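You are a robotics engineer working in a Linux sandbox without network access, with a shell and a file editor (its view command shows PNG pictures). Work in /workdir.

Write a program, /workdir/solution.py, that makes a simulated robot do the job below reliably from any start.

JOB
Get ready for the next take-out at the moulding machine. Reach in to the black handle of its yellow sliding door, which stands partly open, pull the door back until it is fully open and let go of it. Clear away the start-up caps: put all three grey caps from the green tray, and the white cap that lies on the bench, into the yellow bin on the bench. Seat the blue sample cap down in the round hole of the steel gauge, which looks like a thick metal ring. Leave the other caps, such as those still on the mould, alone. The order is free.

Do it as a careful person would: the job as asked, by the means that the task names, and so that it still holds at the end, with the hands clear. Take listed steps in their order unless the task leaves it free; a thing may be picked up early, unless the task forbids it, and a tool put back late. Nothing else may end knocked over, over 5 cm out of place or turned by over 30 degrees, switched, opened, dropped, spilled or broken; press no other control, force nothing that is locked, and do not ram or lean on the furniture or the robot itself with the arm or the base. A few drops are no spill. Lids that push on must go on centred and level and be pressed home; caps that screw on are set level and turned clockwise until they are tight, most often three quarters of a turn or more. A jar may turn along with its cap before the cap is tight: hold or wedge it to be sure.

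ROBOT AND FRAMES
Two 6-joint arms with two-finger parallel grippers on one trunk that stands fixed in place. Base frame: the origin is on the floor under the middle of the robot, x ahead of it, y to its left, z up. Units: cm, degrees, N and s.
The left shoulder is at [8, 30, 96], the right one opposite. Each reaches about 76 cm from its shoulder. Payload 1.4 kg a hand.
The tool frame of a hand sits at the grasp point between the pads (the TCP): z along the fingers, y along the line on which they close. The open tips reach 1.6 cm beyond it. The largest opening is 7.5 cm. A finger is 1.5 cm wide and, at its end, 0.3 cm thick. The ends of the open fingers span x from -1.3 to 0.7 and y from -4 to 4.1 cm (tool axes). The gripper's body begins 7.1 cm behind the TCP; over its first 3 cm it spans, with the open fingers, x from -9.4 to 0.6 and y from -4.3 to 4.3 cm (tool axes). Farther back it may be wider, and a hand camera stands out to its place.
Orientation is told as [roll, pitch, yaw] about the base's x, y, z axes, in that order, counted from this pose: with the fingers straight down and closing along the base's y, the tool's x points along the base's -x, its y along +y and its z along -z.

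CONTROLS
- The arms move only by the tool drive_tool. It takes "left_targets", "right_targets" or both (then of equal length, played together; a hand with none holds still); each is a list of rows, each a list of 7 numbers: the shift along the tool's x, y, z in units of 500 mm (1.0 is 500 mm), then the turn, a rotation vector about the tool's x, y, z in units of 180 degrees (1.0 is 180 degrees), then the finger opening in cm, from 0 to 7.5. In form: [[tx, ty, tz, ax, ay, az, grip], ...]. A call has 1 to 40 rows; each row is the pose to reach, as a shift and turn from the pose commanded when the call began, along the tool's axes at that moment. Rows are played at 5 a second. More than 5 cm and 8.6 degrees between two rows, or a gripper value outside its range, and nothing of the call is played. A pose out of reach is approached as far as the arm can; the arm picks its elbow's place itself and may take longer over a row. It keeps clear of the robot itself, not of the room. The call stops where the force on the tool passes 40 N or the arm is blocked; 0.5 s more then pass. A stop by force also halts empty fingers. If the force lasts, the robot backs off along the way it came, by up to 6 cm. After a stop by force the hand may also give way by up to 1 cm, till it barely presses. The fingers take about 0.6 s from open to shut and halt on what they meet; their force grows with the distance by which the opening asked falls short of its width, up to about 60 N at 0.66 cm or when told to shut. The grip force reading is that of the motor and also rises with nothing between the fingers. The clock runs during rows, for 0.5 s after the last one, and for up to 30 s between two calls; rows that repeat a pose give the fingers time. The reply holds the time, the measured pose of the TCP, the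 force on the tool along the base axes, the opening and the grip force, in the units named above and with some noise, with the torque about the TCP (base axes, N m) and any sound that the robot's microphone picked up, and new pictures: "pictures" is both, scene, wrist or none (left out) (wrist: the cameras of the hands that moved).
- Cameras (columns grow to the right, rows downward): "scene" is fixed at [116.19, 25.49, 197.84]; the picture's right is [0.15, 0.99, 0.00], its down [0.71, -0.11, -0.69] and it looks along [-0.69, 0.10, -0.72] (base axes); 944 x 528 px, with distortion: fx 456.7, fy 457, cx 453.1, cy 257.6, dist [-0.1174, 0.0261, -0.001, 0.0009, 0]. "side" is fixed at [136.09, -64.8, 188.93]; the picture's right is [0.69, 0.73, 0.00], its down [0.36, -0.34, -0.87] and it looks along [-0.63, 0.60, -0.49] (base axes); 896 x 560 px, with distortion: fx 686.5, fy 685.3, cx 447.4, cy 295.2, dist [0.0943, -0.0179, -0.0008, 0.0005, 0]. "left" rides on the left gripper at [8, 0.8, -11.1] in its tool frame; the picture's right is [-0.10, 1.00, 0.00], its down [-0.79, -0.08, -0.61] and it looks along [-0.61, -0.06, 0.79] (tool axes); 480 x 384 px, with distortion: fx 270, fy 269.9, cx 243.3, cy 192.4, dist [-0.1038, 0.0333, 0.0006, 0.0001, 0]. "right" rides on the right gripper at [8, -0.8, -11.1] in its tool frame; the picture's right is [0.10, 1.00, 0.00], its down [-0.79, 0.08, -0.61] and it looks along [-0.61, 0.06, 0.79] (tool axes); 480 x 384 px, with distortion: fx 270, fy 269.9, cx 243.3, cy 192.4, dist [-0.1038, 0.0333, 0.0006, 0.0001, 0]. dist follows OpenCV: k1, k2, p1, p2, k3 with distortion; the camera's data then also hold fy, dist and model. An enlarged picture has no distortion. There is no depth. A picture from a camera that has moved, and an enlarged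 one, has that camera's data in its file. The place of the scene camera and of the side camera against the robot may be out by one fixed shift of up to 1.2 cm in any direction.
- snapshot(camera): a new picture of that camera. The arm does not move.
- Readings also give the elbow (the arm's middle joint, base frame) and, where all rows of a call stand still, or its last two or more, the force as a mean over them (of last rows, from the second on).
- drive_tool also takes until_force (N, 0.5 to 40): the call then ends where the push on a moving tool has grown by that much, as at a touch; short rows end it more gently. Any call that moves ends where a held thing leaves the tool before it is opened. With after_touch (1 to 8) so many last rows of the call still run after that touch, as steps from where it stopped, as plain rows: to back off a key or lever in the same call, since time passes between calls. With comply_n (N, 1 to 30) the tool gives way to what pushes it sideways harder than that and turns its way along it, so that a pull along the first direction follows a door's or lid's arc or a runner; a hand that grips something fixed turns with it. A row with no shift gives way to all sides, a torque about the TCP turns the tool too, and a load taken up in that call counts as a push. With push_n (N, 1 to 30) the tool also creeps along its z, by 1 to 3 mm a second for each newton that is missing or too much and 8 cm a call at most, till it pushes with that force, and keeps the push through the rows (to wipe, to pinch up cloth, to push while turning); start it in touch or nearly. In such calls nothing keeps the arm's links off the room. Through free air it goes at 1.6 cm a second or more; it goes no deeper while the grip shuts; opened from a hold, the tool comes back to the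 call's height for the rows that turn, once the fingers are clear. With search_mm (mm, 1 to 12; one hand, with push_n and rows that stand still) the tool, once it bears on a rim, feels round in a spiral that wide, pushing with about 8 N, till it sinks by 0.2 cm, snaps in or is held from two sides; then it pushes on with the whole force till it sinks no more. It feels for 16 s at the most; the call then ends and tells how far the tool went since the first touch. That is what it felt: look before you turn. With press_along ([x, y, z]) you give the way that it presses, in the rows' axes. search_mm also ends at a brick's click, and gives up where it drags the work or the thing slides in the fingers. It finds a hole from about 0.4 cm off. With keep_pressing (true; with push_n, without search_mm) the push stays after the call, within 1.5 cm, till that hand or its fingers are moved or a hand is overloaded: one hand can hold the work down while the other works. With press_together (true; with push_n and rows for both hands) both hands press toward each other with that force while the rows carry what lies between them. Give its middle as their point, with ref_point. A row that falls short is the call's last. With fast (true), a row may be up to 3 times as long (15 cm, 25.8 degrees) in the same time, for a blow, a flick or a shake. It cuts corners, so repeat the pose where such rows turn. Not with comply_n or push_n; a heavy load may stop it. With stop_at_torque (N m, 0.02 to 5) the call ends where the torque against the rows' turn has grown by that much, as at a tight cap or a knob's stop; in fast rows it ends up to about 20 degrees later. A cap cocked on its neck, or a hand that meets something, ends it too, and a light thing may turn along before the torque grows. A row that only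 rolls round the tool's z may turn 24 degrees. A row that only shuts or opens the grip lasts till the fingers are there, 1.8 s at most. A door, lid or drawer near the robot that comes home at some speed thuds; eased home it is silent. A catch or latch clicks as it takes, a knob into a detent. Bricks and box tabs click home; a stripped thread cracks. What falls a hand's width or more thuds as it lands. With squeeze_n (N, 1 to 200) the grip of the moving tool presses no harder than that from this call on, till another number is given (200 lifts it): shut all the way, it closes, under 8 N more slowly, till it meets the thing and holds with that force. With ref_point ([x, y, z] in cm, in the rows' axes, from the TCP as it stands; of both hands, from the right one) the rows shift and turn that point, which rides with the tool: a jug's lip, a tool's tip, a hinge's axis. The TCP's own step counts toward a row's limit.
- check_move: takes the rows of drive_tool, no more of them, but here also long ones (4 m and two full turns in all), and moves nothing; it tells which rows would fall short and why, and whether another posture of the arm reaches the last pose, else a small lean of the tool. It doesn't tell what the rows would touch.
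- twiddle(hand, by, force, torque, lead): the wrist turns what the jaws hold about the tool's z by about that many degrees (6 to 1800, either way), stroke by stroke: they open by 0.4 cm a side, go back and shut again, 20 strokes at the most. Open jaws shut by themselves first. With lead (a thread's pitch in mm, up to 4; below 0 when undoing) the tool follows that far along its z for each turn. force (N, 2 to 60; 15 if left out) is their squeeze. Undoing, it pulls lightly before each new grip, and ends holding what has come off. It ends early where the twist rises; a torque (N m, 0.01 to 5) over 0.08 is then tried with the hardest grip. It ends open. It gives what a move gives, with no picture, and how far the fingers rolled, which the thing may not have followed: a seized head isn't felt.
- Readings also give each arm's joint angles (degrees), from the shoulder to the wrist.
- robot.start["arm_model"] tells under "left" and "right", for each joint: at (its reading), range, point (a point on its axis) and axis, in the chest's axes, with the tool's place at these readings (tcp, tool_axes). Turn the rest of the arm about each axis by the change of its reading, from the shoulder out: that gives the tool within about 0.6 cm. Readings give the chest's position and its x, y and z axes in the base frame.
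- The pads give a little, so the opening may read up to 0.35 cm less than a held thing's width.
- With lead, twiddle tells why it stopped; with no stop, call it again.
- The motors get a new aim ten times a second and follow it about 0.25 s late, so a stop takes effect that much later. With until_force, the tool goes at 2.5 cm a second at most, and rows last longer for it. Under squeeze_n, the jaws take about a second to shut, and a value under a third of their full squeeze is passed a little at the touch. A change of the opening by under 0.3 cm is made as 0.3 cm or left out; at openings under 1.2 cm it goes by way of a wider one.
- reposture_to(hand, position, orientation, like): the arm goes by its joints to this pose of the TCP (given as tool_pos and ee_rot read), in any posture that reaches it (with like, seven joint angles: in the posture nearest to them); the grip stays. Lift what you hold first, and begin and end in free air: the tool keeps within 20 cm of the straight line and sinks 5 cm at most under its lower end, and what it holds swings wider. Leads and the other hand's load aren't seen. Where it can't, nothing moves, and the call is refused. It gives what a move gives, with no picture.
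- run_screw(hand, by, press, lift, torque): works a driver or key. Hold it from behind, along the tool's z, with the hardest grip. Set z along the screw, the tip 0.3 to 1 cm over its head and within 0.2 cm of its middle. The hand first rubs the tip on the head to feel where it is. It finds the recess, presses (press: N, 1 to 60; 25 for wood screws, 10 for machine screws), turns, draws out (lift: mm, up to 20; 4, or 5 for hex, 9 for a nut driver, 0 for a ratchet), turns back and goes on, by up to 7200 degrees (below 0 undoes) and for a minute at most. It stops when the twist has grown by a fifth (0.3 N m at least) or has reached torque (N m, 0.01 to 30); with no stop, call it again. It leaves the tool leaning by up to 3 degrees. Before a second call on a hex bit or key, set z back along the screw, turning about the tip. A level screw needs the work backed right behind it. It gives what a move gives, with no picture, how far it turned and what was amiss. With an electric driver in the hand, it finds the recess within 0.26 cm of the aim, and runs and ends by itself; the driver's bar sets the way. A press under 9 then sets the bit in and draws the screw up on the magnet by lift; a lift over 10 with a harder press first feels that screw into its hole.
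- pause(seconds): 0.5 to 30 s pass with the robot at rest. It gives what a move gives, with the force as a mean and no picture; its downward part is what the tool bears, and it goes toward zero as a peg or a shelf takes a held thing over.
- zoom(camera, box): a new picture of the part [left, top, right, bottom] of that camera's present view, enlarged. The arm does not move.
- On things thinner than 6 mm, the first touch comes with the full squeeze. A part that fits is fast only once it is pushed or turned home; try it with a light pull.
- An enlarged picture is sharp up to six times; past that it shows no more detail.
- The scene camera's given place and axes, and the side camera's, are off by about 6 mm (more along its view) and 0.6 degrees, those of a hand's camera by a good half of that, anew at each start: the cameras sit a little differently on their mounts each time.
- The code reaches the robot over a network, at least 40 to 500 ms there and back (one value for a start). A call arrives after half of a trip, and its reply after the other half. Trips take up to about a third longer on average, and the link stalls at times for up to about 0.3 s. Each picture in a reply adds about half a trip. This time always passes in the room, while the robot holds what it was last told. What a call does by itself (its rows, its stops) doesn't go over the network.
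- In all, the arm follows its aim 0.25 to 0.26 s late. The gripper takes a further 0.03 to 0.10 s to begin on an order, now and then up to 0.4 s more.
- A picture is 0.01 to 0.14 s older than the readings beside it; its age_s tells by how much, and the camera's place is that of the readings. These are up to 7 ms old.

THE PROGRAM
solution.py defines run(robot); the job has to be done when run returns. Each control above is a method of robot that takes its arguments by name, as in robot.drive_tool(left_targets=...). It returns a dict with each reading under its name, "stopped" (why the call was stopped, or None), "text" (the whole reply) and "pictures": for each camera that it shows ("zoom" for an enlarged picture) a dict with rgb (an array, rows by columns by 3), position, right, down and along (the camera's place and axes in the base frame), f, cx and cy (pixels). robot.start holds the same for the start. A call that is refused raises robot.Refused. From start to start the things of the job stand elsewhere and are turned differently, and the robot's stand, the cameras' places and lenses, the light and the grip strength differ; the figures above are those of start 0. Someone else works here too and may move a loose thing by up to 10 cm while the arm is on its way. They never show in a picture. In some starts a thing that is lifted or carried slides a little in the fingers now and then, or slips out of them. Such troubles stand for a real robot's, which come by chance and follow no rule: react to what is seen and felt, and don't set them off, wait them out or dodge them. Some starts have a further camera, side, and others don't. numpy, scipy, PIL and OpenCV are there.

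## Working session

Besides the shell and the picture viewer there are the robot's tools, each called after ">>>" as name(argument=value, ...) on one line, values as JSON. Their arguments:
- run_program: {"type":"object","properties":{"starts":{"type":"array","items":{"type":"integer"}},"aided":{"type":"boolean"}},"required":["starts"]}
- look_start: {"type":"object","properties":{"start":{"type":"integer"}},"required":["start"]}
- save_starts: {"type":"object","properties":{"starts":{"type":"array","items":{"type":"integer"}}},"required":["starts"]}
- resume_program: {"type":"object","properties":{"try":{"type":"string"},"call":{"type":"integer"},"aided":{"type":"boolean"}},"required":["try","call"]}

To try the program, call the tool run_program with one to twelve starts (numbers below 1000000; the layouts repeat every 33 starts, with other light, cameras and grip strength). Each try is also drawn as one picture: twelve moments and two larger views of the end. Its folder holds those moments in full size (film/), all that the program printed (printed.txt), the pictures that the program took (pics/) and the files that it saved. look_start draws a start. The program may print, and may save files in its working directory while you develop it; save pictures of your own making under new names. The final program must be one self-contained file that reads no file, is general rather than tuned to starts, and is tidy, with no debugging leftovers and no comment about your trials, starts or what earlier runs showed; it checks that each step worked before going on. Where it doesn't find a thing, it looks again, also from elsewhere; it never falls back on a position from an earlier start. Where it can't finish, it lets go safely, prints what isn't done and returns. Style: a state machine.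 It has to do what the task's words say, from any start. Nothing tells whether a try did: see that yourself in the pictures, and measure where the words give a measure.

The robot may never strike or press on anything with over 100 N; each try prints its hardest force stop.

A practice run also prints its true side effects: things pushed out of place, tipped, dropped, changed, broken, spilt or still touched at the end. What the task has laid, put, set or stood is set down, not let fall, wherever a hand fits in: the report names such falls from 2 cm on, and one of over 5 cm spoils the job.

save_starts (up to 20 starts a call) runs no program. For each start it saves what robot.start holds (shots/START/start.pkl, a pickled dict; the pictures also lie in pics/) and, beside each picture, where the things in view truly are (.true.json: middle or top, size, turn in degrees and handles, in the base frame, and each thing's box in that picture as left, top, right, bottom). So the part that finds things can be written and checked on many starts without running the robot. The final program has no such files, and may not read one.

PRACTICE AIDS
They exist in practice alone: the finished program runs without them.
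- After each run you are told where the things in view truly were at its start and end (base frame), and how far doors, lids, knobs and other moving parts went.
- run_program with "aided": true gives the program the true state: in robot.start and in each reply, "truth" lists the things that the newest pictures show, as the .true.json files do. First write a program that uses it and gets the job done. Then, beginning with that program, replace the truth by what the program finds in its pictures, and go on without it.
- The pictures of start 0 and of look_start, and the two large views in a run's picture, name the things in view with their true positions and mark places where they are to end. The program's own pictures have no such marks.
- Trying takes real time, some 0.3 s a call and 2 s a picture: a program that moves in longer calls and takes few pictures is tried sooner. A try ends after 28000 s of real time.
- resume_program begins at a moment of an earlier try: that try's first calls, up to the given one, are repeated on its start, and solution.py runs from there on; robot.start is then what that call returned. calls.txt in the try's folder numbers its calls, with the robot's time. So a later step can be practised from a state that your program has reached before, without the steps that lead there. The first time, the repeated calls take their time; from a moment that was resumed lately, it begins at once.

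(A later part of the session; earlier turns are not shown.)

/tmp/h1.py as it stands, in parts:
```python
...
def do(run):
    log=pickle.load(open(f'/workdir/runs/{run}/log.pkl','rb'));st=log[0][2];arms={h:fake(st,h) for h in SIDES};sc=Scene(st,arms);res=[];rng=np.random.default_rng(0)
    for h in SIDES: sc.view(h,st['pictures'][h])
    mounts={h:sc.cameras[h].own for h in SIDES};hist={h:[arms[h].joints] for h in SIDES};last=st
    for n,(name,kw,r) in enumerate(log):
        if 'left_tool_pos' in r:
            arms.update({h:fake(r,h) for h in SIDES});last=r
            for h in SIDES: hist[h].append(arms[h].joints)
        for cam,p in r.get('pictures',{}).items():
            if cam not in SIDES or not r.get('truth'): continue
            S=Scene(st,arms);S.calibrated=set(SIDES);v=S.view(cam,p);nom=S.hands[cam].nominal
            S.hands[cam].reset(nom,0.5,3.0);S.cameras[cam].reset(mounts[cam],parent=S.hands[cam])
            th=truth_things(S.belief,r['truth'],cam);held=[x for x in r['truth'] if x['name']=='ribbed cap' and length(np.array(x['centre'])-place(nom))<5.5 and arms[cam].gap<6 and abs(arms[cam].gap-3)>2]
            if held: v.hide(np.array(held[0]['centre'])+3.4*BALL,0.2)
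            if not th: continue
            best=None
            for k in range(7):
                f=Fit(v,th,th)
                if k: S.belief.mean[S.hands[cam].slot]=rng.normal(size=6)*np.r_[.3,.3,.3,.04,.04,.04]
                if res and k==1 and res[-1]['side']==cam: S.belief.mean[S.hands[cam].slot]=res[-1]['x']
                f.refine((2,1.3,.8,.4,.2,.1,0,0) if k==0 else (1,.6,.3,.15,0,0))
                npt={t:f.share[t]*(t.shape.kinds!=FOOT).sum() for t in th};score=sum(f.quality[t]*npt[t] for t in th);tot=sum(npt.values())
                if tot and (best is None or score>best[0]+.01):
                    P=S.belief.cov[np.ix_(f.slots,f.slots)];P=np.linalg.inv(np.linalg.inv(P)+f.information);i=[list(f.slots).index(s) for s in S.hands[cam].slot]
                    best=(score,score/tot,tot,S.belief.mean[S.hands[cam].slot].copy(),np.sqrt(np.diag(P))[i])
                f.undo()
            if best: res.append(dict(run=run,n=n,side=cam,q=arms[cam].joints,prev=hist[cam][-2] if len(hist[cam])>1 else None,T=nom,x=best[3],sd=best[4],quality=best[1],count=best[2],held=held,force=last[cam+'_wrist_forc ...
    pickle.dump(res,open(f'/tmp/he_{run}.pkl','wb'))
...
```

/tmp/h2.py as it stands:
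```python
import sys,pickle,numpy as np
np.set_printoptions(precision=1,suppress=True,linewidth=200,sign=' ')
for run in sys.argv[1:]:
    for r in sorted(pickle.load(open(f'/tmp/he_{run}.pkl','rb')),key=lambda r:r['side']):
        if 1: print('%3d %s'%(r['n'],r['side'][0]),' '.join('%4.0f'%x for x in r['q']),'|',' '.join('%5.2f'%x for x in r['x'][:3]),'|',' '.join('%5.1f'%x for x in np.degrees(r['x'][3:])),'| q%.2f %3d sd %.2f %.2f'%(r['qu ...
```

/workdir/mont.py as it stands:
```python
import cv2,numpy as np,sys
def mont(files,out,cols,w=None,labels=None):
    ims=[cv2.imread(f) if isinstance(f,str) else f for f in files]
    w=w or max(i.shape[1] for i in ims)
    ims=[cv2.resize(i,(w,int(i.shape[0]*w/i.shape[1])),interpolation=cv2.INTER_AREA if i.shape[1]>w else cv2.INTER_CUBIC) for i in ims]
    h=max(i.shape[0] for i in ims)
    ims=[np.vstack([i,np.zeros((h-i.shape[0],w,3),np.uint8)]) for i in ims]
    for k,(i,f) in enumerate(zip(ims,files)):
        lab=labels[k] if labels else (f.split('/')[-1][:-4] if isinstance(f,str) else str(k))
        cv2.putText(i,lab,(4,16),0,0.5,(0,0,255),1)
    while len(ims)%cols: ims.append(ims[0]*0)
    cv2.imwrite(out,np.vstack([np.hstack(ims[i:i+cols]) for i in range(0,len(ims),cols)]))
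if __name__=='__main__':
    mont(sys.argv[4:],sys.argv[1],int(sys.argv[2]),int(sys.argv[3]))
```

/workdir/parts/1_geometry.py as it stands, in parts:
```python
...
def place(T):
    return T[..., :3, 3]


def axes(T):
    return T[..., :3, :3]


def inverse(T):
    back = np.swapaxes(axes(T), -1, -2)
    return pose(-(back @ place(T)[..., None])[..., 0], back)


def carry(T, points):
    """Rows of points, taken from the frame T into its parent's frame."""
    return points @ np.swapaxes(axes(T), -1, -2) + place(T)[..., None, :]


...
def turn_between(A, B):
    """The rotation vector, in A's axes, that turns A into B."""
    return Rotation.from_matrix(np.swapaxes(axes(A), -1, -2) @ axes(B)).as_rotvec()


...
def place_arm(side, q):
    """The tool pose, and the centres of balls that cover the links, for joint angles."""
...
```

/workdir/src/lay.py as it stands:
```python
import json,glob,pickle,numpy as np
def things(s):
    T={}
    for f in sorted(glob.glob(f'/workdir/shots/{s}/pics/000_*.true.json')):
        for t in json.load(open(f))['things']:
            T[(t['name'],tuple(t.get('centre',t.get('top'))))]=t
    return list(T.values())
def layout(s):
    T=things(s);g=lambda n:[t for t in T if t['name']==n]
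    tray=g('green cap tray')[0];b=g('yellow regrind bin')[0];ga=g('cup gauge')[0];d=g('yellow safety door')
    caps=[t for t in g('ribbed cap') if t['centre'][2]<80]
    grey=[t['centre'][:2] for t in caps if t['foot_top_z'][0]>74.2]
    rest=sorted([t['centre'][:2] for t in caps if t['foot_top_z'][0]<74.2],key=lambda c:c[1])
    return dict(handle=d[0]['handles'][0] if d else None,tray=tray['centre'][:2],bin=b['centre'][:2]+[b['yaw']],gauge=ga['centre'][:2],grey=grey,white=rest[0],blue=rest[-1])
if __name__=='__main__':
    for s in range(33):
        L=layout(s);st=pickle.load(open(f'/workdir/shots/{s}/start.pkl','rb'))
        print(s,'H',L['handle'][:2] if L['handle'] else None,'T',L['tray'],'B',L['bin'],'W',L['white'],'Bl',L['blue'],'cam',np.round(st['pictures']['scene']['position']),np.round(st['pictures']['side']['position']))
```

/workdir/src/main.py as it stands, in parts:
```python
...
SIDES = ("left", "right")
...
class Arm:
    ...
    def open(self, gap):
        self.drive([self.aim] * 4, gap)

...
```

```bash
cd /workdir && sed -i "s/S=Scene(st,arms);S.calibrated/S=Scene(st,{h:fake(st,h) for h in SIDES});S.arms=arms;S.calibrated/" /tmp/h1.py; sed -i "s/if 1:/if r['quality']>.55 and np.degrees(r['sd'][3:]).max()<.8:/" /tmp/h2.py; time (python3 /tmp/h1.py 017_start1 017_start19 014_start9 017_start22 & python3 /tmp/h1.py 017_start28 017_start25 014_start0 017_start9; wait); python3 /tmp/h2.py 017_start1
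```

```text
  0 l   -0   27   93   59    0    0 | -0.09 -0.19 -0.07 |  -0.5   3.2  -0.6 | q0.89 248 sd 0.09 0.27 
  7 l   -5   50   50   71   -2   -3 |  0.32 -0.13  0.09 |  -0.9   3.6  -0.8 | q0.87 384 sd 0.05 0.17 
  9 l   -8   46   79   38   -0   -0 |  0.39  0.28  0.34 |  -0.4   3.9  -0.9 | q0.87 278 sd 0.03 0.16 
 15 l  -36   56   32   59    2   -2 |  1.13  0.70  0.88 |  -1.8   4.4  -1.0 | q0.88  75 sd 0.17 0.46 H
 22 l  -32   64   34   29   -2   -3 |  1.82  0.67  0.85 |  -1.4   4.8  -0.7 | q0.95  56 sd 0.18 0.58 
 25 l  -16   42   61   70   -1   -1 |  0.14  0.12  0.08 |  -0.7   4.2  -0.8 | q0.86 353 sd 0.05 0.20 
 27 l  -11   39   88   39  -11   38 |  0.43 -0.03  0.31 |   1.9   3.4  -1.4 | q0.86 179 sd 0.05 0.21 
 34 l  -36   54   35   58    2    1 |  1.01  0.51  0.98 |  -1.8   4.9  -0.9 | q0.91 107 sd 0.14 0.41 H
 41 l  -41   68   30   30    7   -8 |  1.81  1.34  0.81 |  -1.0   4.5   0.4 | q0.90  97 sd 0.09 0.46 
 43 l   -8   39   66   68    1   -1 |  0.14 -0.10  0.14 |  -0.8   3.8  -0.9 | q0.88 343 sd 0.06 0.22 
 45 l  -10   20  130  -11    2   -2 |  0.67  0.37  0.79 |  -0.5   3.7  -0.7 | q0.88 321 sd 0.05 0.15 
 51 l  -36   52   35   59   -1    2 |  1.07  0.62  0.83 |  -1.6   4.8  -0.9 | q0.91  99 sd 0.17 0.44 H
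 55 l  -38   64   38   26   -2    1 |  1.32  1.01  1.21 |   1.1   6.6   2.1 | q0.71  79 sd 0.16 0.70 H
 60 l  -38   66   35   28   -2    2 |  1.61  0.90  0.77 |  -0.8   7.3  -0.7 | q0.72 118 sd 0.11 0.64 
 62 l    6   44   58   69    1   -2 |  0.26 -0.43  0.10 |  -0.5   3.8  -0.7 | q0.90 195 sd 0.12 0.39 
 66 l    7   46   58   70   -0    2 |  0.26 -0.46 -0.11 |  -0.4   3.6  -0.7 | q0.87 198 sd 0.11 0.37 
 69 l    7   45   59   70    0    2 |  0.15 -0.41  0.06 |  -0.2   4.0  -0.9 | q0.89 200 sd 0.11 0.34 
 72 l    7   46   58   70   -0    2 |  0.22 -0.43 -0.10 |  -0.3   3.6  -0.8 | q0.88 199 sd 0.11 0.36 
 75 l    7   45   59   70   -0    2 |  0.13 -0.35  0.04 |  -0.2   4.0  -1.1 | q0.90 199 sd 0.11 0.34 
 78 l    7   46   58   70   -0    2 |  0.13 -0.42 -0.08 |  -0.3   3.9  -0.9 | q0.87 199 sd 0.11 0.35 
 81 l    7   46   59   70    0    2 |  0.13 -0.33  0.03 |  -0.2   4.0  -1.0 | q0.89 198 sd 0.11 0.36 
 84 l    7   45   59   70   -0    2 |  0.09 -0.38 -0.01 |  -0.2   4.0  -1.0 | q0.91 196 sd 0.11 0.37 
 87 l    7   45   59   70   -0    2 |  0.11 -0.34  0.02 |  -0.2   4.0  -1.0 | q0.89 198 sd 0.11 0.35 
 90 l    7   46   58   70   -0    2 |  0.17 -0.22 -0.10 |  -0.3   3.9  -1.0 | q0.90 189 sd 0.11 0.40 
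 92 l    8   40   86   44  -16   60 | -0.08 -0.46  0.34 |   2.9   2.2  -2.0 | q0.81 253 sd 0.06 0.24 
101 l   15   65   44   54  -14   -7 |  0.72 -0.40  0.33 |  -0.6   4.0  -1.6 | q0.84  91 sd 0.08 0.59 H
103 l   15   64   46   51  -14   -6 |  0.70 -0.48  0.45 |  -0.6   3.7  -1.6 | q0.87  92 sd 0.07 0.62 H
107 l    9   68   40   54    5   -5 |  0.68 -0.24 -0.08 |  -0.5   3.7  -0.6 | q0.90  81 sd 0.07 0.62 H
113 l   14   62   45   54  -11  -12 |  0.73 -0.33  0.36 |  -1.2   3.9  -1.4 | q0.86 102 sd 0.09 0.71 H
115 l   15   63   48   50  -12  -11 |  0.65 -0.40  0.28 |  -0.8   3.9  -1.5 | q0.85  88 sd 0.08 0.67 H
119 l    9   70   40   55    6  -11 |  0.72 -0.25  0.04 |  -0.8   3.6  -0.5 | q0.94  71 sd 0.06 0.57 H
125 l    8   65   36   63    3    1 | -0.52 -0.15 -0.79 |  -0.2   1.2  -0.9 | q0.90 140 sd 0.09 0.57 
  0 r    0   27   93   60   -0   -0 |  0.02 -0.06 -0.15 |  -0.3   1.3  -1.1 | q0.91  85 sd 0.32 0.67 
real	1m37.403s
user	2m53.287s
sys	0m0.729s
```

```bash
cd /workdir && cat > /tmp/h3.py <<'EOF'
import sys,glob; sys.path.insert(0,'/workdir/src')
from off import *
def jac(side,q):
    T=place_arm(side,q)[0];Ts=place_arm(side,q+np.eye(6)*.01)[0];D=inverse(T)@Ts
    return np.c_[place(D),np.degrees(turn_between(T,Ts))].T/.01   # cm,deg per deg
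def torque(side,q):
    T,b=place_arm(side,q);pts=np.array([b[2],b[5],b[8],b[11],b[13],b[16],carry(T,np.array([[-4,0,-8.]]))[0]]);m=np.array([.5,.5,.4,.4,.3,.3,.8])
    def U(q):
        T,b=place_arm(side,q);return (m*np.array([b[2],b[5],b[8],b[11],b[13],b[16],carry(T,np.array([[-4,0,-8.]]))[0]])[:,2]).sum()*9.81/100
    return -np.array([(U(q+e*.01)-U(q))/np.radians(.01) for e in np.eye(6)])
def load(run,side):
    return [r for r in pickle.load(open(f'/tmp/he_{run}.pkl','rb')) if r['side']==side and r['quality']>.75 and np.degrees(r['sd'][3:]).max()<.65]
def design(r,model):
    J=jac(r['side'],r['q']);tau=torque(r['side'],r['q']);R=axes(r['T']);cols=[J];sd=[3.]*6
    if 'b' in model: cols.append(np.vstack([R.T,np.zeros((3,3))]));sd+=[2.]*3
    if 't' in model: cols.append(np.eye(6)[:,:3]);sd+=[1.]*3
    if 'r' in model: cols.append(np.eye(6)[:,3:]);sd+=[2.]*3
    if 'g' in model: cols.append((J*tau)[:,1:5]);sd+=[.5,.5,2,2]
    if 's' in model: cols.append((J*np.tanh(tau/.1))[:,1:5]);sd+=[1.]*4
    if 'k' in model: cols.append((J*r['q']/60));sd+=[1.]*6
    return np.hstack(cols),np.array(sd)
if __name__=='__main__':
  for model in sys.argv[1:]:
    print('model',model);allres=[]
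    for f in sorted(glob.glob('/tmp/he_*.pkl')):
      run=f[8:-4]
      for side in SIDES:
        D=load(run,side)
        if len(D)<10: continue
        A=np.array([design(r,model)[0] for r in D]);sd=design(D[0],model)[1];y=np.array([np.r_[r['x'][:3],np.degrees(r['x'][3:])] for r in D])
        w=1/np.array([np.hypot(np.r_[r['sd'][:3],np.degrees(r['sd'][3:])],[.1]*3+[.2]*3) for r in D]);rw=np.ones(len(D))
        for it in range(5):
            W=w*rw[:,None];M=np.vstack([(A*W[...,None]).reshape(-1,len(sd)),np.diag(1/sd)]);p=np.linalg.lstsq(M,np.r_[(y*W).ravel(),0*sd],rcond=None)[0];res=y-A@p;rw=1/np.sqrt(1+((res*w)**2).sum(1)/12)
        print(run,side[0],len(D),'res',np.sqrt(np.mean(res**2,0)),'p',p.round(1));allres.append(res)
    print('all',np.sqrt(np.mean(np.vstack(allres)**2,0)),np.median(np.abs(np.vstack(allres)),0))
EOF
python3 /tmp/h3.py j jb jt jg jgs jk jbtg
```

```text
model j
017_start1 l 28 res [ 0.4   0.53  0.34  0.54  0.71  0.24] p [-0.4  3.7 -6.   5.9  0.5 -1.3]
017_start19 l 25 res [ 0.27  0.46  0.18  0.53  0.6   0.46] p [ 0.7  2.3 -2.6  2.7 -1.3  0.6]
017_start22 l 28 res [ 0.25  0.14  0.18  0.49  0.5   0.26] p [ 0.3 -1.   1.8 -1.3 -0.8 -0.2]
017_start25 r 21 res [ 0.17  0.22  0.12  0.59  0.22  0.23] p [ 0.6 -0.   0.2  0.2 -1.8 -1.5]
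017_start28 l 28 res [ 0.18  0.14  0.2   0.35  0.69  0.32] p [ 0.7 -0.1  0.4 -0.1 -1.7  0.9]
017_start9 l 32 res [ 0.21  0.17  0.15  0.17  0.36  0.26] p [-0.5 -1.1  2.5 -1.4  1.   1.5]
017_start9 r 22 res [ 0.27  0.27  0.26  0.47  0.41  0.25] p [-0.4  3.3 -5.8  5.8  0.8  1.4]
all [ 0.26  0.31  0.21  0.46  0.54  0.3 ] [ 0.14  0.12  0.1   0.26  0.24  0.15]
model jb
017_start1 l 28 res [ 0.32  0.18  0.26  0.49  0.65  0.22] p [-0.1  0.7 -0.7  3.9  0.5 -0.9  1.2 -0.2  0.1]
017_start19 l 25 res [ 0.11  0.22  0.15  0.49  0.44  0.48] p [ 0.4  0.7 -0.2  2.5 -1.2  0.3  1.   0.1 -0.1]
017_start22 l 28 res [ 0.16  0.14  0.14  0.48  0.44  0.24] p [ 0.3  0.2  0.6 -1.5 -0.8 -0.2 -0.5 -0.   0.5]
017_start25 r 21 res [ 0.16  0.21  0.1   0.57  0.25  0.23] p [ 0.4  0.5  0.5 -0.7 -1.7 -1.7 -0.2  0.2  0.6]
017_start28 l 28 res [ 0.15  0.15  0.17  0.34  0.69  0.31] p [ 0.8  0.6  0.1 -0.5 -1.8  1.  -0.2 -0.1  0.5]
017_start9 l 32 res [ 0.12  0.15  0.08  0.16  0.35  0.25] p [-0.4  0.9 -0.1 -0.9  1.   1.6 -0.5 -0.1  0.5]
017_start9 r 22 res [ 0.14  0.2   0.16  0.31  0.35  0.24] p [ 0.2  1.1 -0.5  2.9  0.5  1.9  0.8 -0.6  0.6]
all [ 0.18  0.18  0.16  0.42  0.49  0.3 ] [ 0.09  0.11  0.07  0.24  0.2   0.14]
model jt
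017_start1 l 28 res [ 0.32  0.5   0.34  0.5   0.65  0.22] p [-0.1  3.  -4.   4.8  0.5 -1.  -0.5 -0.2 -0.3]
017_start19 l 25 res [ 0.15  0.45  0.18  0.49  0.46  0.44] p [ 1.   2.  -1.6  2.2 -1.3  0.9 -0.4 -0.3 -0.1]
017_start22 l 28 res [ 0.1   0.14  0.11  0.48  0.44  0.24] p [ 0.3 -0.2  0.9 -1.5 -0.8 -0.2  0.2 -0.1 -0.5]
017_start25 r 21 res [ 0.12  0.17  0.09  0.58  0.23  0.23] p [ 0.7  0.3  0.3 -0.3 -1.8 -1.4 -0.2  0.  -0.4]
017_start28 l 28 res [ 0.13  0.13  0.2   0.36  0.7   0.31] p [ 0.7  0.6 -0.3 -0.3 -1.7  0.9  0.1  0.  -0.4]
017_start9 l 32 res [ 0.1   0.11  0.07  0.16  0.36  0.26] p [-0.4  0.2  0.2 -0.5  1.   1.5  0.2 -0.  -0.4]
017_start9 r 22 res [ 0.17  0.24  0.23  0.39  0.35  0.23] p [-0.2  2.  -2.5  3.9  0.8  1.6 -0.6 -0.3 -0.1]
all [ 0.17  0.29  0.2   0.43  0.49  0.29] [ 0.07  0.12  0.07  0.25  0.19  0.14]
model jg
017_start1 l 28 res [ 0.34  0.52  0.38  0.53  0.69  0.24] p [-0.4  5.5 -4.7  5.7  0.5 -1.3 -0.2 -0.3  1.  -1. ]
017_start19 l 25 res [ 0.24  0.47  0.19  0.52  0.56  0.46] p [ 0.7  1.9 -0.3  2.6 -1.3  0.6  0.1 -0.5  0.5 -0.4]
017_start22 l 28 res [ 0.14  0.13  0.13  0.49  0.39  0.24] p [ 0.3 -2.5  0.6 -2.  -0.8 -0.2  0.1  0.4  0.1  0.1]
017_start25 r 21 res [ 0.13  0.18  0.1   0.53  0.24  0.24] p [ 0.7 -0.2 -1.  -0.4 -1.8 -1.4 -0.   0.2  0.4 -1.4]
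017_start28 l 28 res [ 0.12  0.12  0.18  0.33  0.7   0.32] p [ 0.7  0.  -2.5 -0.2 -1.7  0.9 -0.   0.5  0.1 -0.3]
017_start9 l 32 res [ 0.14  0.14  0.1   0.17  0.36  0.25] p [-0.5 -1.3 -1.1 -1.3  1.   1.5  0.   0.6 -0.1 -0.1]
017_start9 r 22 res [ 0.26  0.26  0.27  0.4   0.4   0.24] p [-0.4  2.7 -3.   4.9  0.8  1.4  0.1 -0.5  0.9 -2.2]
all [ 0.21  0.3   0.22  0.43  0.51  0.29] [ 0.1   0.12  0.1   0.25  0.23  0.16]
model jgs
017_start1 l 28 res [ 0.34  0.52  0.38  0.53  0.69  0.24] p [-0.4  5.  -4.4  5.7  0.5 -1.3 -0.2 -0.2  0.9 -1.6  0.6 -0.5  0.   0.1]
017_start19 l 25 res [ 0.24  0.47  0.2   0.51  0.56  0.46] p [ 0.7  1.7  0.1  2.7 -1.3  0.6  0.1 -0.6  0.7 -0.1  0.2  0.  -0.2 -0.1]
017_start22 l 28 res [ 0.13  0.14  0.13  0.49  0.38  0.24] p [ 0.3 -2.2  0.5 -2.1 -0.8 -0.3  0.1  0.4  0.   0.3 -0.2  0.1  0.3 -0.1]
017_start25 r 21 res [ 0.12  0.18  0.1   0.53  0.25  0.24] p [ 0.7 -0.2 -0.7 -0.3 -1.8 -1.4 -0.   0.2  0.5 -1.1 -0.  -0.1 -0.2 -0.1]
017_start28 l 28 res [ 0.12  0.12  0.18  0.33  0.7   0.32] p [ 0.7  0.  -2.2 -0.2 -1.7  0.9 -0.   0.5  0.1 -0.1  0.  -0.2 -0.  -0. ]
017_start9 l 32 res [ 0.13  0.14  0.1   0.2   0.35  0.25] p [-0.5 -1.1 -1.2 -1.4  1.   1.5  0.   0.6 -0.2  1.4 -0.1 -0.1  0.2 -0.3]
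017_start9 r 22 res [ 0.26  0.26  0.27  0.39  0.42  0.24] p [-0.4  2.4 -2.6  5.1  0.8  1.4  0.1 -0.5  1.  -0.   0.3 -0.3 -0.2 -0.4]
all [ 0.21  0.3   0.22  0.43  0.51  0.29] [ 0.09  0.11  0.1   0.25  0.25  0.16]
model jk
017_start1 l 28 res [ 0.31  0.17  0.32  0.37  0.74  0.45] p [-0.3  4.6 -6.4  7.1  0.5 -1.2 -1.3 -1.   0.  -1.   0.1 -0. ]
017_start19 l 25 res [ 0.18  0.2   0.17  0.47  0.67  0.77] p [ 0.4  2.2 -3.1  3.2 -1.2  0.3 -1.2  0.2  0.2 -0.4  0.  -0.7]
017_start22 l 28 res [ 0.11  0.11  0.12  0.51  0.42  0.23] p [ 0.3 -1.9  3.5 -1.4 -0.8 -0.2  0.2  0.2 -0.7 -0.7  0.1  0.2]
017_start25 r 21 res [ 0.12  0.17  0.09  0.5   0.24  0.26] p [ 0.7 -0.2  0.9  0.5 -1.8 -1.4 -0.3 -0.1 -0.5 -0.8  0.6  0. ]
017_start28 l 28 res [ 0.15  0.12  0.18  0.33  0.69  0.27] p [ 0.7 -0.2  1.1  0.2 -1.7  0.9 -0.   0.  -0.5 -0.6  0.3 -0.7]
017_start9 l 32 res [ 0.12  0.13  0.15  0.15  0.37  0.27] p [-0.5 -1.3  2.9 -1.2  1.   1.5 -0.3  0.2 -0.5 -0.5  0.2  0.1]
017_start9 r 22 res [ 0.19  0.19  0.26  0.39  0.48  0.29] p [-0.3  3.7 -6.3  6.5  0.8  1.3 -0.8 -0.3  0.2 -0.7  0.4 -0.4]
all [ 0.18  0.16  0.2   0.4   0.55  0.4 ] [ 0.09  0.09  0.1   0.22  0.27  0.16]
model jbtg
017_start1 l 28 res [ 0.22  0.14  0.22  0.45  0.58  0.19] p [ 0.2  1.3 -4.5  3.3  0.5 -0.7  1.4 -0.4 -0.3  0.  -0.  -0.4 -0.1  0.9  0.3 -1.4]
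017_start19 l 25 res [ 0.06  0.12  0.14  0.51  0.28  0.49] p [ 0.4 -1.9  0.8  2.4 -1.1  0.3  1.3 -0.  -0.9 -0.2  0.  -0.4  0.1  0.   0.2 -0.6]
017_start22 l 28 res [ 0.08  0.11  0.1   0.47  0.36  0.23] p [ 0.4 -0.6  0.2 -2.  -0.8 -0.1 -0.3 -0.   0.4  0.2 -0.1 -0.1  0.   0.2  0.3 -0.6]
017_start25 r 21 res [ 0.11  0.15  0.09  0.55  0.21  0.23] p [ 0.6 -1.4  0.7 -0.2 -1.8 -1.4  0.3  0.1 -0.6 -0.2  0.  -0.4  0.   0.1  0.1 -1.5]
017_start28 l 28 res [ 0.1   0.13  0.14  0.33  0.69  0.32] p [ 0.7  0.6 -2.1 -0.4 -1.8  0.9  0.2 -0.4  0.1  0.2  0.3 -0.2 -0.   0.4  0.  -0.4]
017_start9 l 32 res [ 0.08  0.11  0.06  0.16  0.36  0.25] p [-0.4  0.7 -0.2 -1.4  1.   1.5 -0.2 -0.1  0.5  0.3 -0.  -0.1 -0.   0.1  0.4 -0.3]
017_start9 r 22 res [ 0.12  0.11  0.13  0.29  0.31  0.25] p [ 0.3 -0.6 -0.1  2.9  0.5  2.   1.2 -0.5 -0.6 -0.3 -0.1 -0.5  0.   0.1  0.1 -0.5]
all [ 0.12  0.12  0.13  0.41  0.44  0.29] [ 0.05  0.08  0.05  0.24  0.14  0.14]
```

```bash
cd /workdir && cat > /tmp/h4.py <<'EOF'
import sys,glob; sys.path.insert(0,'/tmp')
from h3 import *
import matplotlib; matplotlib.use('Agg')
EOF
python3 /tmp/h4.py 2>&1 | tail -1; cat > /tmp/h4.py <<'EOF'
import sys,glob; sys.path.insert(0,'/tmp')
from h3 import *
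np.set_printoptions(precision=1)
for run,side in [(a.split(':')) for a in sys.argv[1:]]:
        D=load(run,side);model='jbt'
        A=np.array([design(r,model)[0] for r in D]);sd=design(D[0],model)[1];sd[:6]=(.6,.8,.6,3,2,2);sd[9:]=.3;y=np.array([np.r_[r['x'][:3],np.degrees(r['x'][3:])] for r in D])
        w=1/np.array([np.hypot(np.r_[r['sd'][:3],np.degrees(r['sd'][3:])],[.1]*3+[.2]*3) for r in D]);rw=np.ones(len(D))
        for it in range(5):
            W=w*rw[:,None];M=np.vstack([(A*W[...,None]).reshape(-1,len(sd)),np.diag(1/sd)]);p=np.linalg.lstsq(M,np.r_[(y*W).ravel(),0*sd],rcond=None)[0];res=y-A@p;rw=1/np.sqrt(1+((res*w)**2).sum(1)/12)
        print(run,side,p)
        for r,e,ww,a in zip(D,res,w,A):
            s=np.array([.3,.3,.3,2,1,1]);J=a[:,:6];d=np.linalg.lstsq(np.vstack([J*ww[:,None],np.diag(1/s)]),np.r_[e*ww,0*s],rcond=None)[0]
            f=lambda v,k:' '.join(k%x for x in v)
            print('%3d'%r['n'],f(r['q'],'%4.0f'),'| d',f(d,'%4.1f'),'| left',f(e-J@d,'%4.1f'),'| tau',f(torque(side,r['q'])[3:5],'%5.2f'),'| mv',f((r['q']-r['prev'])[[0,3,4,5]],'%3.0f') if r['prev'] is not None else '','H'*len(r['held']))
EOF
python3 /tmp/h4.py 017_start28:left 017_start19:left 017_start22:left
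```

```text
ModuleNotFoundError: No module named 'matplotlib'
017_start28 left [ 0.8  0.6 -0.2 -0.3 -1.8  1.   0.1 -0.4  0.1  0.2  0.3 -0.4]
  0    0   27   93   60   -0    0 | d  0.1  0.0  0.1 -0.3 -0.0  0.1 | left  0.0  0.0  0.0  0.0 -0.0 -0.0 | tau -0.03  0.01 | mv   0   0   0   0 
  7   -4   53   43   71    1   -3 | d -0.2 -0.0  0.0 -0.0  0.1 -0.0 | left  0.1 -0.0  0.0 -0.0 -0.2  0.0 | tau  0.40 -0.01 | mv  28  -2 -60  57 
  9   -6   59   53   54    1    1 | d  0.1 -0.0  0.0 -0.1  0.1  0.1 | left  0.0  0.0 -0.0  0.0 -0.1 -0.0 | tau  0.44 -0.02 | mv  -1 -18   0   4 
 14  -33   56   31   60    2   -1 | d -0.4  0.5  0.1 -0.2  0.9  0.8 | left -0.6 -0.1  0.2 -0.4  2.8  0.1 | tau  0.98 -0.03 | mv -26   6   1  -3 H
 16  -31   66   30   39   -3  -36 | d  0.0  0.1  0.0 -0.1  0.1  0.3 | left -0.1 -0.1  0.1 -0.3  0.2  0.1 | tau  1.28  0.04 | mv   1 -20  -5 -35 H
 21  -31   65   33   37   -3  -36 | d -0.0  0.1 -0.0  0.3  0.1  0.2 | left -0.1 -0.1  0.1 -0.5  0.3  0.1 | tau  1.30  0.04 | mv   0   4  -0  -0 
 34  -16   56   37   70    1   -3 | d  0.1 -0.0 -0.0  0.2  0.0  0.1 | left -0.1  0.0 -0.0  0.0  0.2  0.0 | tau  0.51 -0.01 | mv -16  11   1  -3 
 36  -12   43   89    9    0   -1 | d -0.1 -0.0  0.0  0.1 -0.1  0.1 | left  0.0 -0.0 -0.0 -0.0 -0.0  0.0 | tau  1.14 -0.00 | mv   4 -61  -1   1 
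 43  -33   56   34   57    4   -4 | d -0.2 -0.0 -0.1  0.5  0.1  0.0 | left -0.1 -0.1  0.0 -0.2  0.6  0.0 | tau  0.99 -0.05 | mv   0  -1  -0   0 H
 51   -3   45   57   71    1    0 | d -0.2  0.0  0.0 -0.0  0.0 -0.1 | left -0.0 -0.0  0.0 -0.1  0.0  0.0 | tau  0.19 -0.01 | mv  27  43   7 -42 
 53   -7   28  115   -1    0    1 | d  0.1  0.1 -0.0 -0.3 -0.1 -0.1 | left -0.0  0.0  0.0  0.0  0.0 -0.0 | tau  1.12 -0.01 | mv  -4 -71  -0   1 
 60  -32   56   33   58    1    1 | d -0.2 -0.0 -0.0  0.5  0.3 -0.1 | left -0.1 -0.0  0.0 -0.1  0.5  0.0 | tau  0.99 -0.01 | mv -25  59   0   0 H
 66  -35   67   32   25    1  -29 | d -0.0  0.0  0.0  0.5  0.2  0.4 | left  0.0  0.0 -0.0 -0.0 -0.1  0.0 | tau  1.53  0.00 | mv   0   1  -0  -0 
 89   17   45   58   69    1   -4 | d -0.1 -0.0 -0.0 -0.3 -0.3 -0.1 | left -0.0 -0.0 -0.0 -0.0  0.1  0.0 | tau  0.24 -0.02 | mv  17   9   1  -4 
 91   19   37   94   26    2   -1 | d -0.0  0.1 -0.1 -0.3 -0.6 -0.1 | left -0.0 -0.0  0.0  0.1  0.2 -0.0 | tau  0.71 -0.03 | mv   2 -43   1   3 
 98    9   62   34   63    1    2 | d  0.1 -0.1 -0.1 -0.0 -0.1  0.1 | left -0.1  0.0 -0.0  0.2  0.7 -0.0 | tau  0.64 -0.02 | mv -10  38  -1   3 H
119    6   58   56   33   13   12 | d  0.1 -0.0  0.0  0.1 -0.1 -0.1 | left  0.0  0.0 -0.0  0.1 -0.2 -0.0 | tau  0.98 -0.16 | mv  -3 -30  10  14 H
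128    8   52   68   21    7    9 | d  0.0 -0.1  0.0  0.1  0.1 -0.1 | left  0.0  0.0 -0.1 -0.0 -0.3 -0.0 | tau  1.13 -0.09 | mv  -1 -43   4  11 H
130    8   55   70   17    7    9 | d  0.0 -0.0  0.0 -0.2  0.1 -0.2 | left  0.0  0.0 -0.0 -0.0 -0.2 -0.0 | tau  1.13 -0.08 | mv  -0  -4  -1   0 H
138    7   55   62   28   11   11 | d  0.0 -0.0  0.0  0.1 -0.1 -0.1 | left  0.0  0.0 -0.0  0.1 -0.2 -0.0 | tau  1.05 -0.14 | mv  -2 -38   9  13 H
140    6   58   63   24   11   11 | d  0.1 -0.0  0.0 -0.0 -0.1 -0.0 | left  0.0  0.0 -0.0  0.2 -0.1 -0.0 | tau  1.04 -0.14 | mv  -0  -3   0  -0 H
148    6   56   59   30   11   14 | d  0.1 -0.0  0.0  0.0 -0.1 -0.1 | left  0.0  0.0 -0.0  0.1 -0.2 -0.0 | tau  1.02 -0.15 | mv  -3 -36   9  16 H
158    7   54   65   25    9   13 | d  0.1 -0.0  0.0  0.1 -0.1 -0.1 | left  0.0  0.0 -0.0  0.1 -0.2 -0.0 | tau  1.09 -0.12 | mv  -2 -40   6  15 H
160    7   56   66   21    9   13 | d  0.1 -0.1 -0.0  0.0 -0.2 -0.1 | left  0.0  0.0 -0.0  0.2 -0.0 -0.0 | tau  1.09 -0.11 | mv  -0  -3  -1  -0 H
168    9   62   32   64    2    1 | d -0.1 -0.1 -0.1 -0.0 -0.3  0.2 | left -0.1 -0.0 -0.0  0.0  0.8  0.0 | tau  0.64 -0.02 | mv   1   1  -1   4 H
170    8   52   68   21    7   10 | d  0.0 -0.1  0.1  0.0  0.1 -0.2 | left  0.1 -0.0 -0.1 -0.1 -0.4 -0.0 | tau  1.14 -0.09 | mv  -2 -44   6   9 H
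172    7   55   70   17    7   10 | d  0.0 -0.0  0.0 -0.2 -0.0 -0.2 | left  0.0  0.0 -0.0  0.0 -0.1 -0.0 | tau  1.13 -0.09 | mv  -0  -4  -0  -0 H
178   -3   66   35   53    1    0 | d -0.0 -0.0 -0.0  0.0  0.4 -0.2 | left -0.0 -0.0 -0.0 -0.1  0.0 -0.0 | tau  0.79 -0.02 | mv -11  21  -6 -10 H
017_start19 left [ 0.5  0.5  0.1  2.3 -1.1  0.4  1.2 -0.  -0.6 -0.1 -0.  -0.6]
  0    0   27   93   60   -0    0 | d  0.1 -0.2  0.1 -0.3  0.0 -0.2 | left  0.1  0.0  0.0  0.0 -0.3 -0.0 | tau -0.02  0.01 | mv   0   0   0   0 
  7    3   18  100   60   -2    0 | d -0.0 -0.3  0.1 -0.1  0.0 -0.1 | left  0.1 -0.0 -0.0 -0.0 -0.3 -0.0 | tau  0.03  0.03 | mv  36  -4 -65  54 
  9   -3   14  129   21    1    0 | d  0.3 -0.1  0.0 -0.2 -0.1 -0.1 | left  0.0  0.1 -0.0  0.1 -0.1 -0.0 | tau  0.50 -0.01 | mv  -6 -39   2   0 
 15  -26   54   32   66    1    1 | d -0.0  0.1  0.1 -0.0  0.5  0.2 | left  0.1 -0.0  0.0 -0.2 -0.3  0.0 | tau  0.85 -0.01 | mv -22  45  -1   1 H
 23  -22   63   36   42   -2   19 | d -0.1 -0.0 -0.0  0.3  0.4  0.1 | left -0.1 -0.0  0.0 -0.1  0.2  0.0 | tau  1.18  0.02 | mv   0   4   0   0 
 25   11   34   74   69    1   -2 | d -0.2 -0.2  0.1  0.0  0.0 -0.3 | left  0.1 -0.1  0.0 -0.1 -0.4 -0.0 | tau  0.08 -0.02 | mv  33  27   3 -21 
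 27    8   26  111   26    1    0 | d  0.2 -0.2  0.0 -0.1 -0.1 -0.2 | left  0.0  0.0 -0.0  0.1 -0.1 -0.0 | tau  0.52 -0.02 | mv  -3 -42   0   2 
 32  -26   52   36   63    1    1 | d -0.0  0.1  0.1 -0.1  0.4  0.2 | left  0.0 -0.0  0.0 -0.2 -0.1  0.0 | tau  0.88 -0.02 | mv -33  37   0   0 H
 34  -29   65   29   51    8  -73 | d  0.2  0.1  0.0  0.2  0.1  0.6 | left -0.0  0.0  0.0  0.1  0.1  0.1 | tau  1.07 -0.08 | mv  -4 -12   7 -73 H
 39  -29   63   30   50    6  -73 | d  0.1  0.1  0.0  0.2 -0.0  0.5 | left -0.0 -0.0  0.0 -0.2  0.1  0.1 | tau  1.12 -0.05 | mv   0   7  -1  -0 
 41   13   19   95   64   -2   -1 | d -0.1 -0.3  0.2 -0.2 -0.1 -0.2 | left  0.2 -0.0  0.0 -0.0 -0.4 -0.0 | tau  0.03  0.04 | mv  42  14  -9  72 
 43    9   14  127   22    1    0 | d  0.2 -0.0  0.1 -0.4 -0.3 -0.1 | left  0.0  0.1 -0.0  0.1 -0.1 -0.0 | tau  0.51 -0.02 | mv  -4 -42   4   1 
 48  -26   56   29   66    1    1 | d  0.0  0.1  0.0  0.0  0.4  0.3 | left -0.0  0.0  0.0 -0.1  0.1  0.0 | tau  0.87 -0.01 | mv -34  45  -2   2 H
 50  -25   64   34   40  -11   35 | d -0.3 -0.0 -0.1  0.4  0.1  0.6 | left -0.1  0.0  0.0  0.2  0.3  0.1 | tau  1.24  0.10 | mv   1 -26 -11  34 H
 56  -26   53   35   62    1    1 | d  0.0  0.2  0.0 -0.1  0.2  0.3 | left -0.1  0.0  0.0 -0.0  0.4  0.0 | tau  0.90 -0.02 | mv  -1  18  11 -35 H
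 58  -25   64   34   37   -9   18 | d -0.2 -0.1 -0.0  0.3 -0.1  0.4 | left  0.0 -0.1 -0.0 -0.2 -0.0  0.1 | tau  1.31  0.09 | mv   1 -25 -10  17 H
 62  -24   62   39   31   -9   18 | d -0.1 -0.0  0.0  0.3  0.1  0.3 | left  0.0 -0.0 -0.0 -0.2 -0.1  0.1 | tau  1.36  0.08 | mv  -0   4   0  -0 
 64  -31   38   68   70    1   -0 | d -0.1  0.0 -0.0  0.4  0.6 -0.5 | left -0.1 -0.1 -0.0 -0.3  0.3 -0.0 | tau  0.07 -0.01 | mv  -7  39  10 -18 
 66  -35   17  133  -11    0   -1 | d  0.1 -0.0  0.0 -0.1  0.9 -0.7 | left  0.0 -0.0 -0.0 -0.4 -0.0 -0.3 | tau  1.20 -0.00 | mv  -4 -82  -0  -1 
 73  -26   54   34   63    1   -0 | d -0.1  0.1  0.0 -0.0  0.1  0.5 | left -0.0 -0.0  0.0 -0.1  0.2  0.1 | tau  0.88 -0.01 | mv  -0  -1   1  -0 H
 81  -25   53   35   64   -1    2 | d -0.2  0.1  0.0 -0.1  0.1  0.5 | left -0.1 -0.1  0.0 -0.2  0.3  0.1 | tau  0.86  0.01 | mv   5  31 -13  49 H
 90  -31   67   33   26   11  -46 | d  0.2 -0.1 -0.0  0.6 -0.6  0.5 | left -0.0  0.1 -0.1  0.5  0.1  0.0 | tau  1.50 -0.08 | mv  -0   3   0  -0 
 94   41   25  112   25    1    3 | d -0.0 -0.1  0.0  0.1 -0.7 -0.4 | left  0.0 -0.0 -0.0  0.1 -0.2 -0.0 | tau  0.56 -0.02 | mv   3 -35   1   3 
106   27   50   78   35    3   -7 | d  0.0 -0.3 -0.1  0.2 -0.4 -0.4 | left  0.0  0.0 -0.1  0.1 -0.5 -0.1 | tau  0.49 -0.03 | mv  -7   1  18  -1 H
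110   27   46   74   44    3   -7 | d  0.0 -0.1 -0.0  0.3 -0.4 -0.2 | left  0.0  0.0 -0.0  0.1 -0.2 -0.0 | tau  0.47 -0.04 | mv  -0   9  -0  -0 
017_start22 left [ 0.4  0.4  0.4 -1.6 -0.8 -0.2 -0.3 -0.1  0.4  0.2 -0.  -0.3]
  0   -0   27   93   60    0    0 | d  0.0 -0.0  0.1 -0.7  0.1  0.1 | left  0.1  0.0  0.0  0.0 -0.2  0.0 | tau -0.03 -0.00 | mv   0   0   0   0 
  7    8   50   52   69    1    0 | d -0.1 -0.2  0.1 -0.1  0.1 -0.1 | left  0.2 -0.0  0.0 -0.0 -0.4  0.0 | tau  0.27 -0.01 | mv  40  -2 -58  57 
  9   17   65   43   72  -35   93 | d -0.1 -0.1 -0.0  0.2 -0.2  0.3 | left -0.0 -0.1  0.0 -0.1  0.0  0.0 | tau -0.02  0.46 | mv   8   3 -36  93 
 14  -20   58   34   50    1   -3 | d  0.1  0.1  0.1 -0.2  0.1  0.6 | left  0.0  0.1  0.0  0.1 -0.0  0.1 | tau  1.12 -0.01 | mv -36 -27  37 -96 H
 16  -20   70   36    9   -1   14 | d  0.1 -0.0 -0.0  0.2 -0.2  0.4 | left -0.0  0.1  0.1  0.3  0.0  0.1 | tau  1.68  0.00 | mv  -0 -41  -2  17 H
 22    1   41   67   69   -0   -2 | d  0.0 -0.1  0.1 -0.3 -0.0  0.1 | left  0.1  0.0  0.0  0.0 -0.2  0.0 | tau  0.07  0.00 | mv  21  58   0 -15 
 24   -3   22  125   -4    1    1 | d  0.3  0.0  0.0 -0.4 -0.2  0.2 | left  0.0  0.1  0.0  0.1 -0.0 -0.0 | tau  1.09 -0.01 | mv  -4 -72   1   3 
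 31  -19   61   27   54    0    1 | d -0.0  0.1  0.0 -0.0  0.4 -0.2 | left -0.0 -0.0  0.0 -0.1  0.1 -0.0 | tau  1.12 -0.00 | mv -16  58  -1   1 H
 33  -18   69   32   14   -4    5 | d -0.1 -0.0 -0.0  0.3  0.0  0.0 | left -0.0 -0.0  0.1 -0.2  0.1  0.0 | tau  1.68  0.02 | mv   1 -40  -4   4 H
 37  -17   74   25   17   -4    5 | d -0.1  0.0  0.0  0.2  0.3 -0.1 | left -0.0 -0.0  0.0 -0.2  0.0  0.0 | tau  1.67  0.03 | mv   0  11  -0  -0 
 39    9   41   66   69    1   -2 | d -0.0 -0.2  0.1 -0.4 -0.0  0.1 | left  0.2 -0.0  0.0  0.0 -0.4  0.0 | tau  0.08 -0.01 | mv  27  52   5  -6 
 46  -20   59   32   51    1   -3 | d -0.0  0.1  0.0 -0.0  0.4 -0.2 | left -0.0 -0.0  0.0 -0.1  0.0 -0.0 | tau  1.11 -0.02 | mv -39  -0  36 -89 H
 54  -41   49   54   69    0   -2 | d -0.1  0.1  0.0  0.2  0.7 -0.6 | left -0.0 -0.1  0.0 -0.7  0.2 -0.0 | tau  0.20 -0.00 | mv -20  59  -0 -17 
 56  -38   31  111    0   -0    1 | d -0.1 -0.0  0.1  0.1  0.2  0.1 | left  0.0 -0.0 -0.0 -0.1 -0.2  0.0 | tau  1.11  0.00 | mv   3 -69  -0   2 
 63  -19   60   29   53   -0    1 | d -0.2  0.1  0.0 -0.1  0.3 -0.2 | left  0.0 -0.1  0.0 -0.2  0.0 -0.0 | tau  1.13  0.00 | mv  18  53  -1   1 H
 65  -20   70   31   15    3    6 | d  0.0 -0.0 -0.0  0.2  0.3  0.0 | left -0.0  0.0  0.0 -0.1  0.1  0.0 | tau  1.67 -0.02 | mv  -1 -38   3   5 H
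 70  -19   58   37   45   -1    2 | d -0.2  0.1  0.0 -0.1  0.3 -0.2 | left -0.0 -0.1  0.0 -0.2  0.0  0.0 | tau  1.18  0.02 | mv   2  40  -4  -4 H
 72  -20   70   30   15    3    6 | d  0.0  0.0 -0.0  0.2  0.2  0.1 | left -0.0  0.0  0.1 -0.1  0.1  0.0 | tau  1.68 -0.02 | mv  -2 -30   4   4 H
 79  -21   70   30   16    3    6 | d -0.0  0.0  0.0  0.2  0.2  0.1 | left -0.0 -0.0  0.0 -0.1  0.1  0.0 | tau  1.67 -0.02 | mv  -0 -36   0   9 H
 86  -20   70   30   15    3    6 | d -0.1 -0.0 -0.0  0.3 -0.0  0.1 | left -0.1 -0.0  0.1 -0.1  0.2  0.0 | tau  1.68 -0.02 | mv   0 -35  -0   9 H
 91  -20   61   31   49    3   -3 | d -0.1  0.1  0.0 -0.1  0.5 -0.3 | left -0.0 -0.0  0.0 -0.2  0.1 -0.0 | tau  1.16 -0.04 | mv  -0  41   1  -9 H
105  -21   54   45   41    5   -5 | d  0.0  0.1  0.0 -0.1  0.3 -0.1 | left -0.0 -0.0  0.0 -0.1  0.0 -0.0 | tau  1.19 -0.05 | mv  -1  36   5 -11 H
120   36   25   92   36    3   -5 | d  0.1 -0.1 -0.1  0.1 -0.5  0.0 | left -0.1  0.0 -0.0  0.2  0.4 -0.0 | tau  0.79 -0.04 | mv  56  31  -9 -34 
131   26   55   61   32  -13  -11 | d  0.1 -0.1 -0.0  0.2 -0.3 -0.0 | left  0.0  0.0 -0.0  0.1 -0.1 -0.0 | tau  0.93  0.16 | mv   6 -33 -14 -10 H
133   26   57   63   28  -12  -11 | d  0.1 -0.1 -0.0  0.2 -0.5 -0.1 | left  0.0  0.0 -0.0  0.1 -0.3 -0.0 | tau  0.93  0.16 | mv   0  -4   0  -0 H
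136   20   61   61   29    5   -7 | d  0.1 -0.1  0.0  0.1 -0.4 -0.3 | left  0.0  0.0 -0.0  0.2 -0.6 -0.0 | tau  0.88 -0.07 | mv  -6   3  18   4 H
140   20   58   56   37    6   -7 | d  0.2 -0.1 -0.1  0.3 -0.6  0.2 | left -0.1  0.0  0.0  0.2  0.8 -0.0 | tau  0.89 -0.07 | mv  -0   8   0  -0 
142   20   65   34   60    1    2 | d  0.1 -0.1 -0.1  0.1 -0.4  0.1 | left -0.1  0.0 -0.0  0.1  0.8  0.0 | tau  0.62 -0.01 | mv   0  24  -5   8 
```

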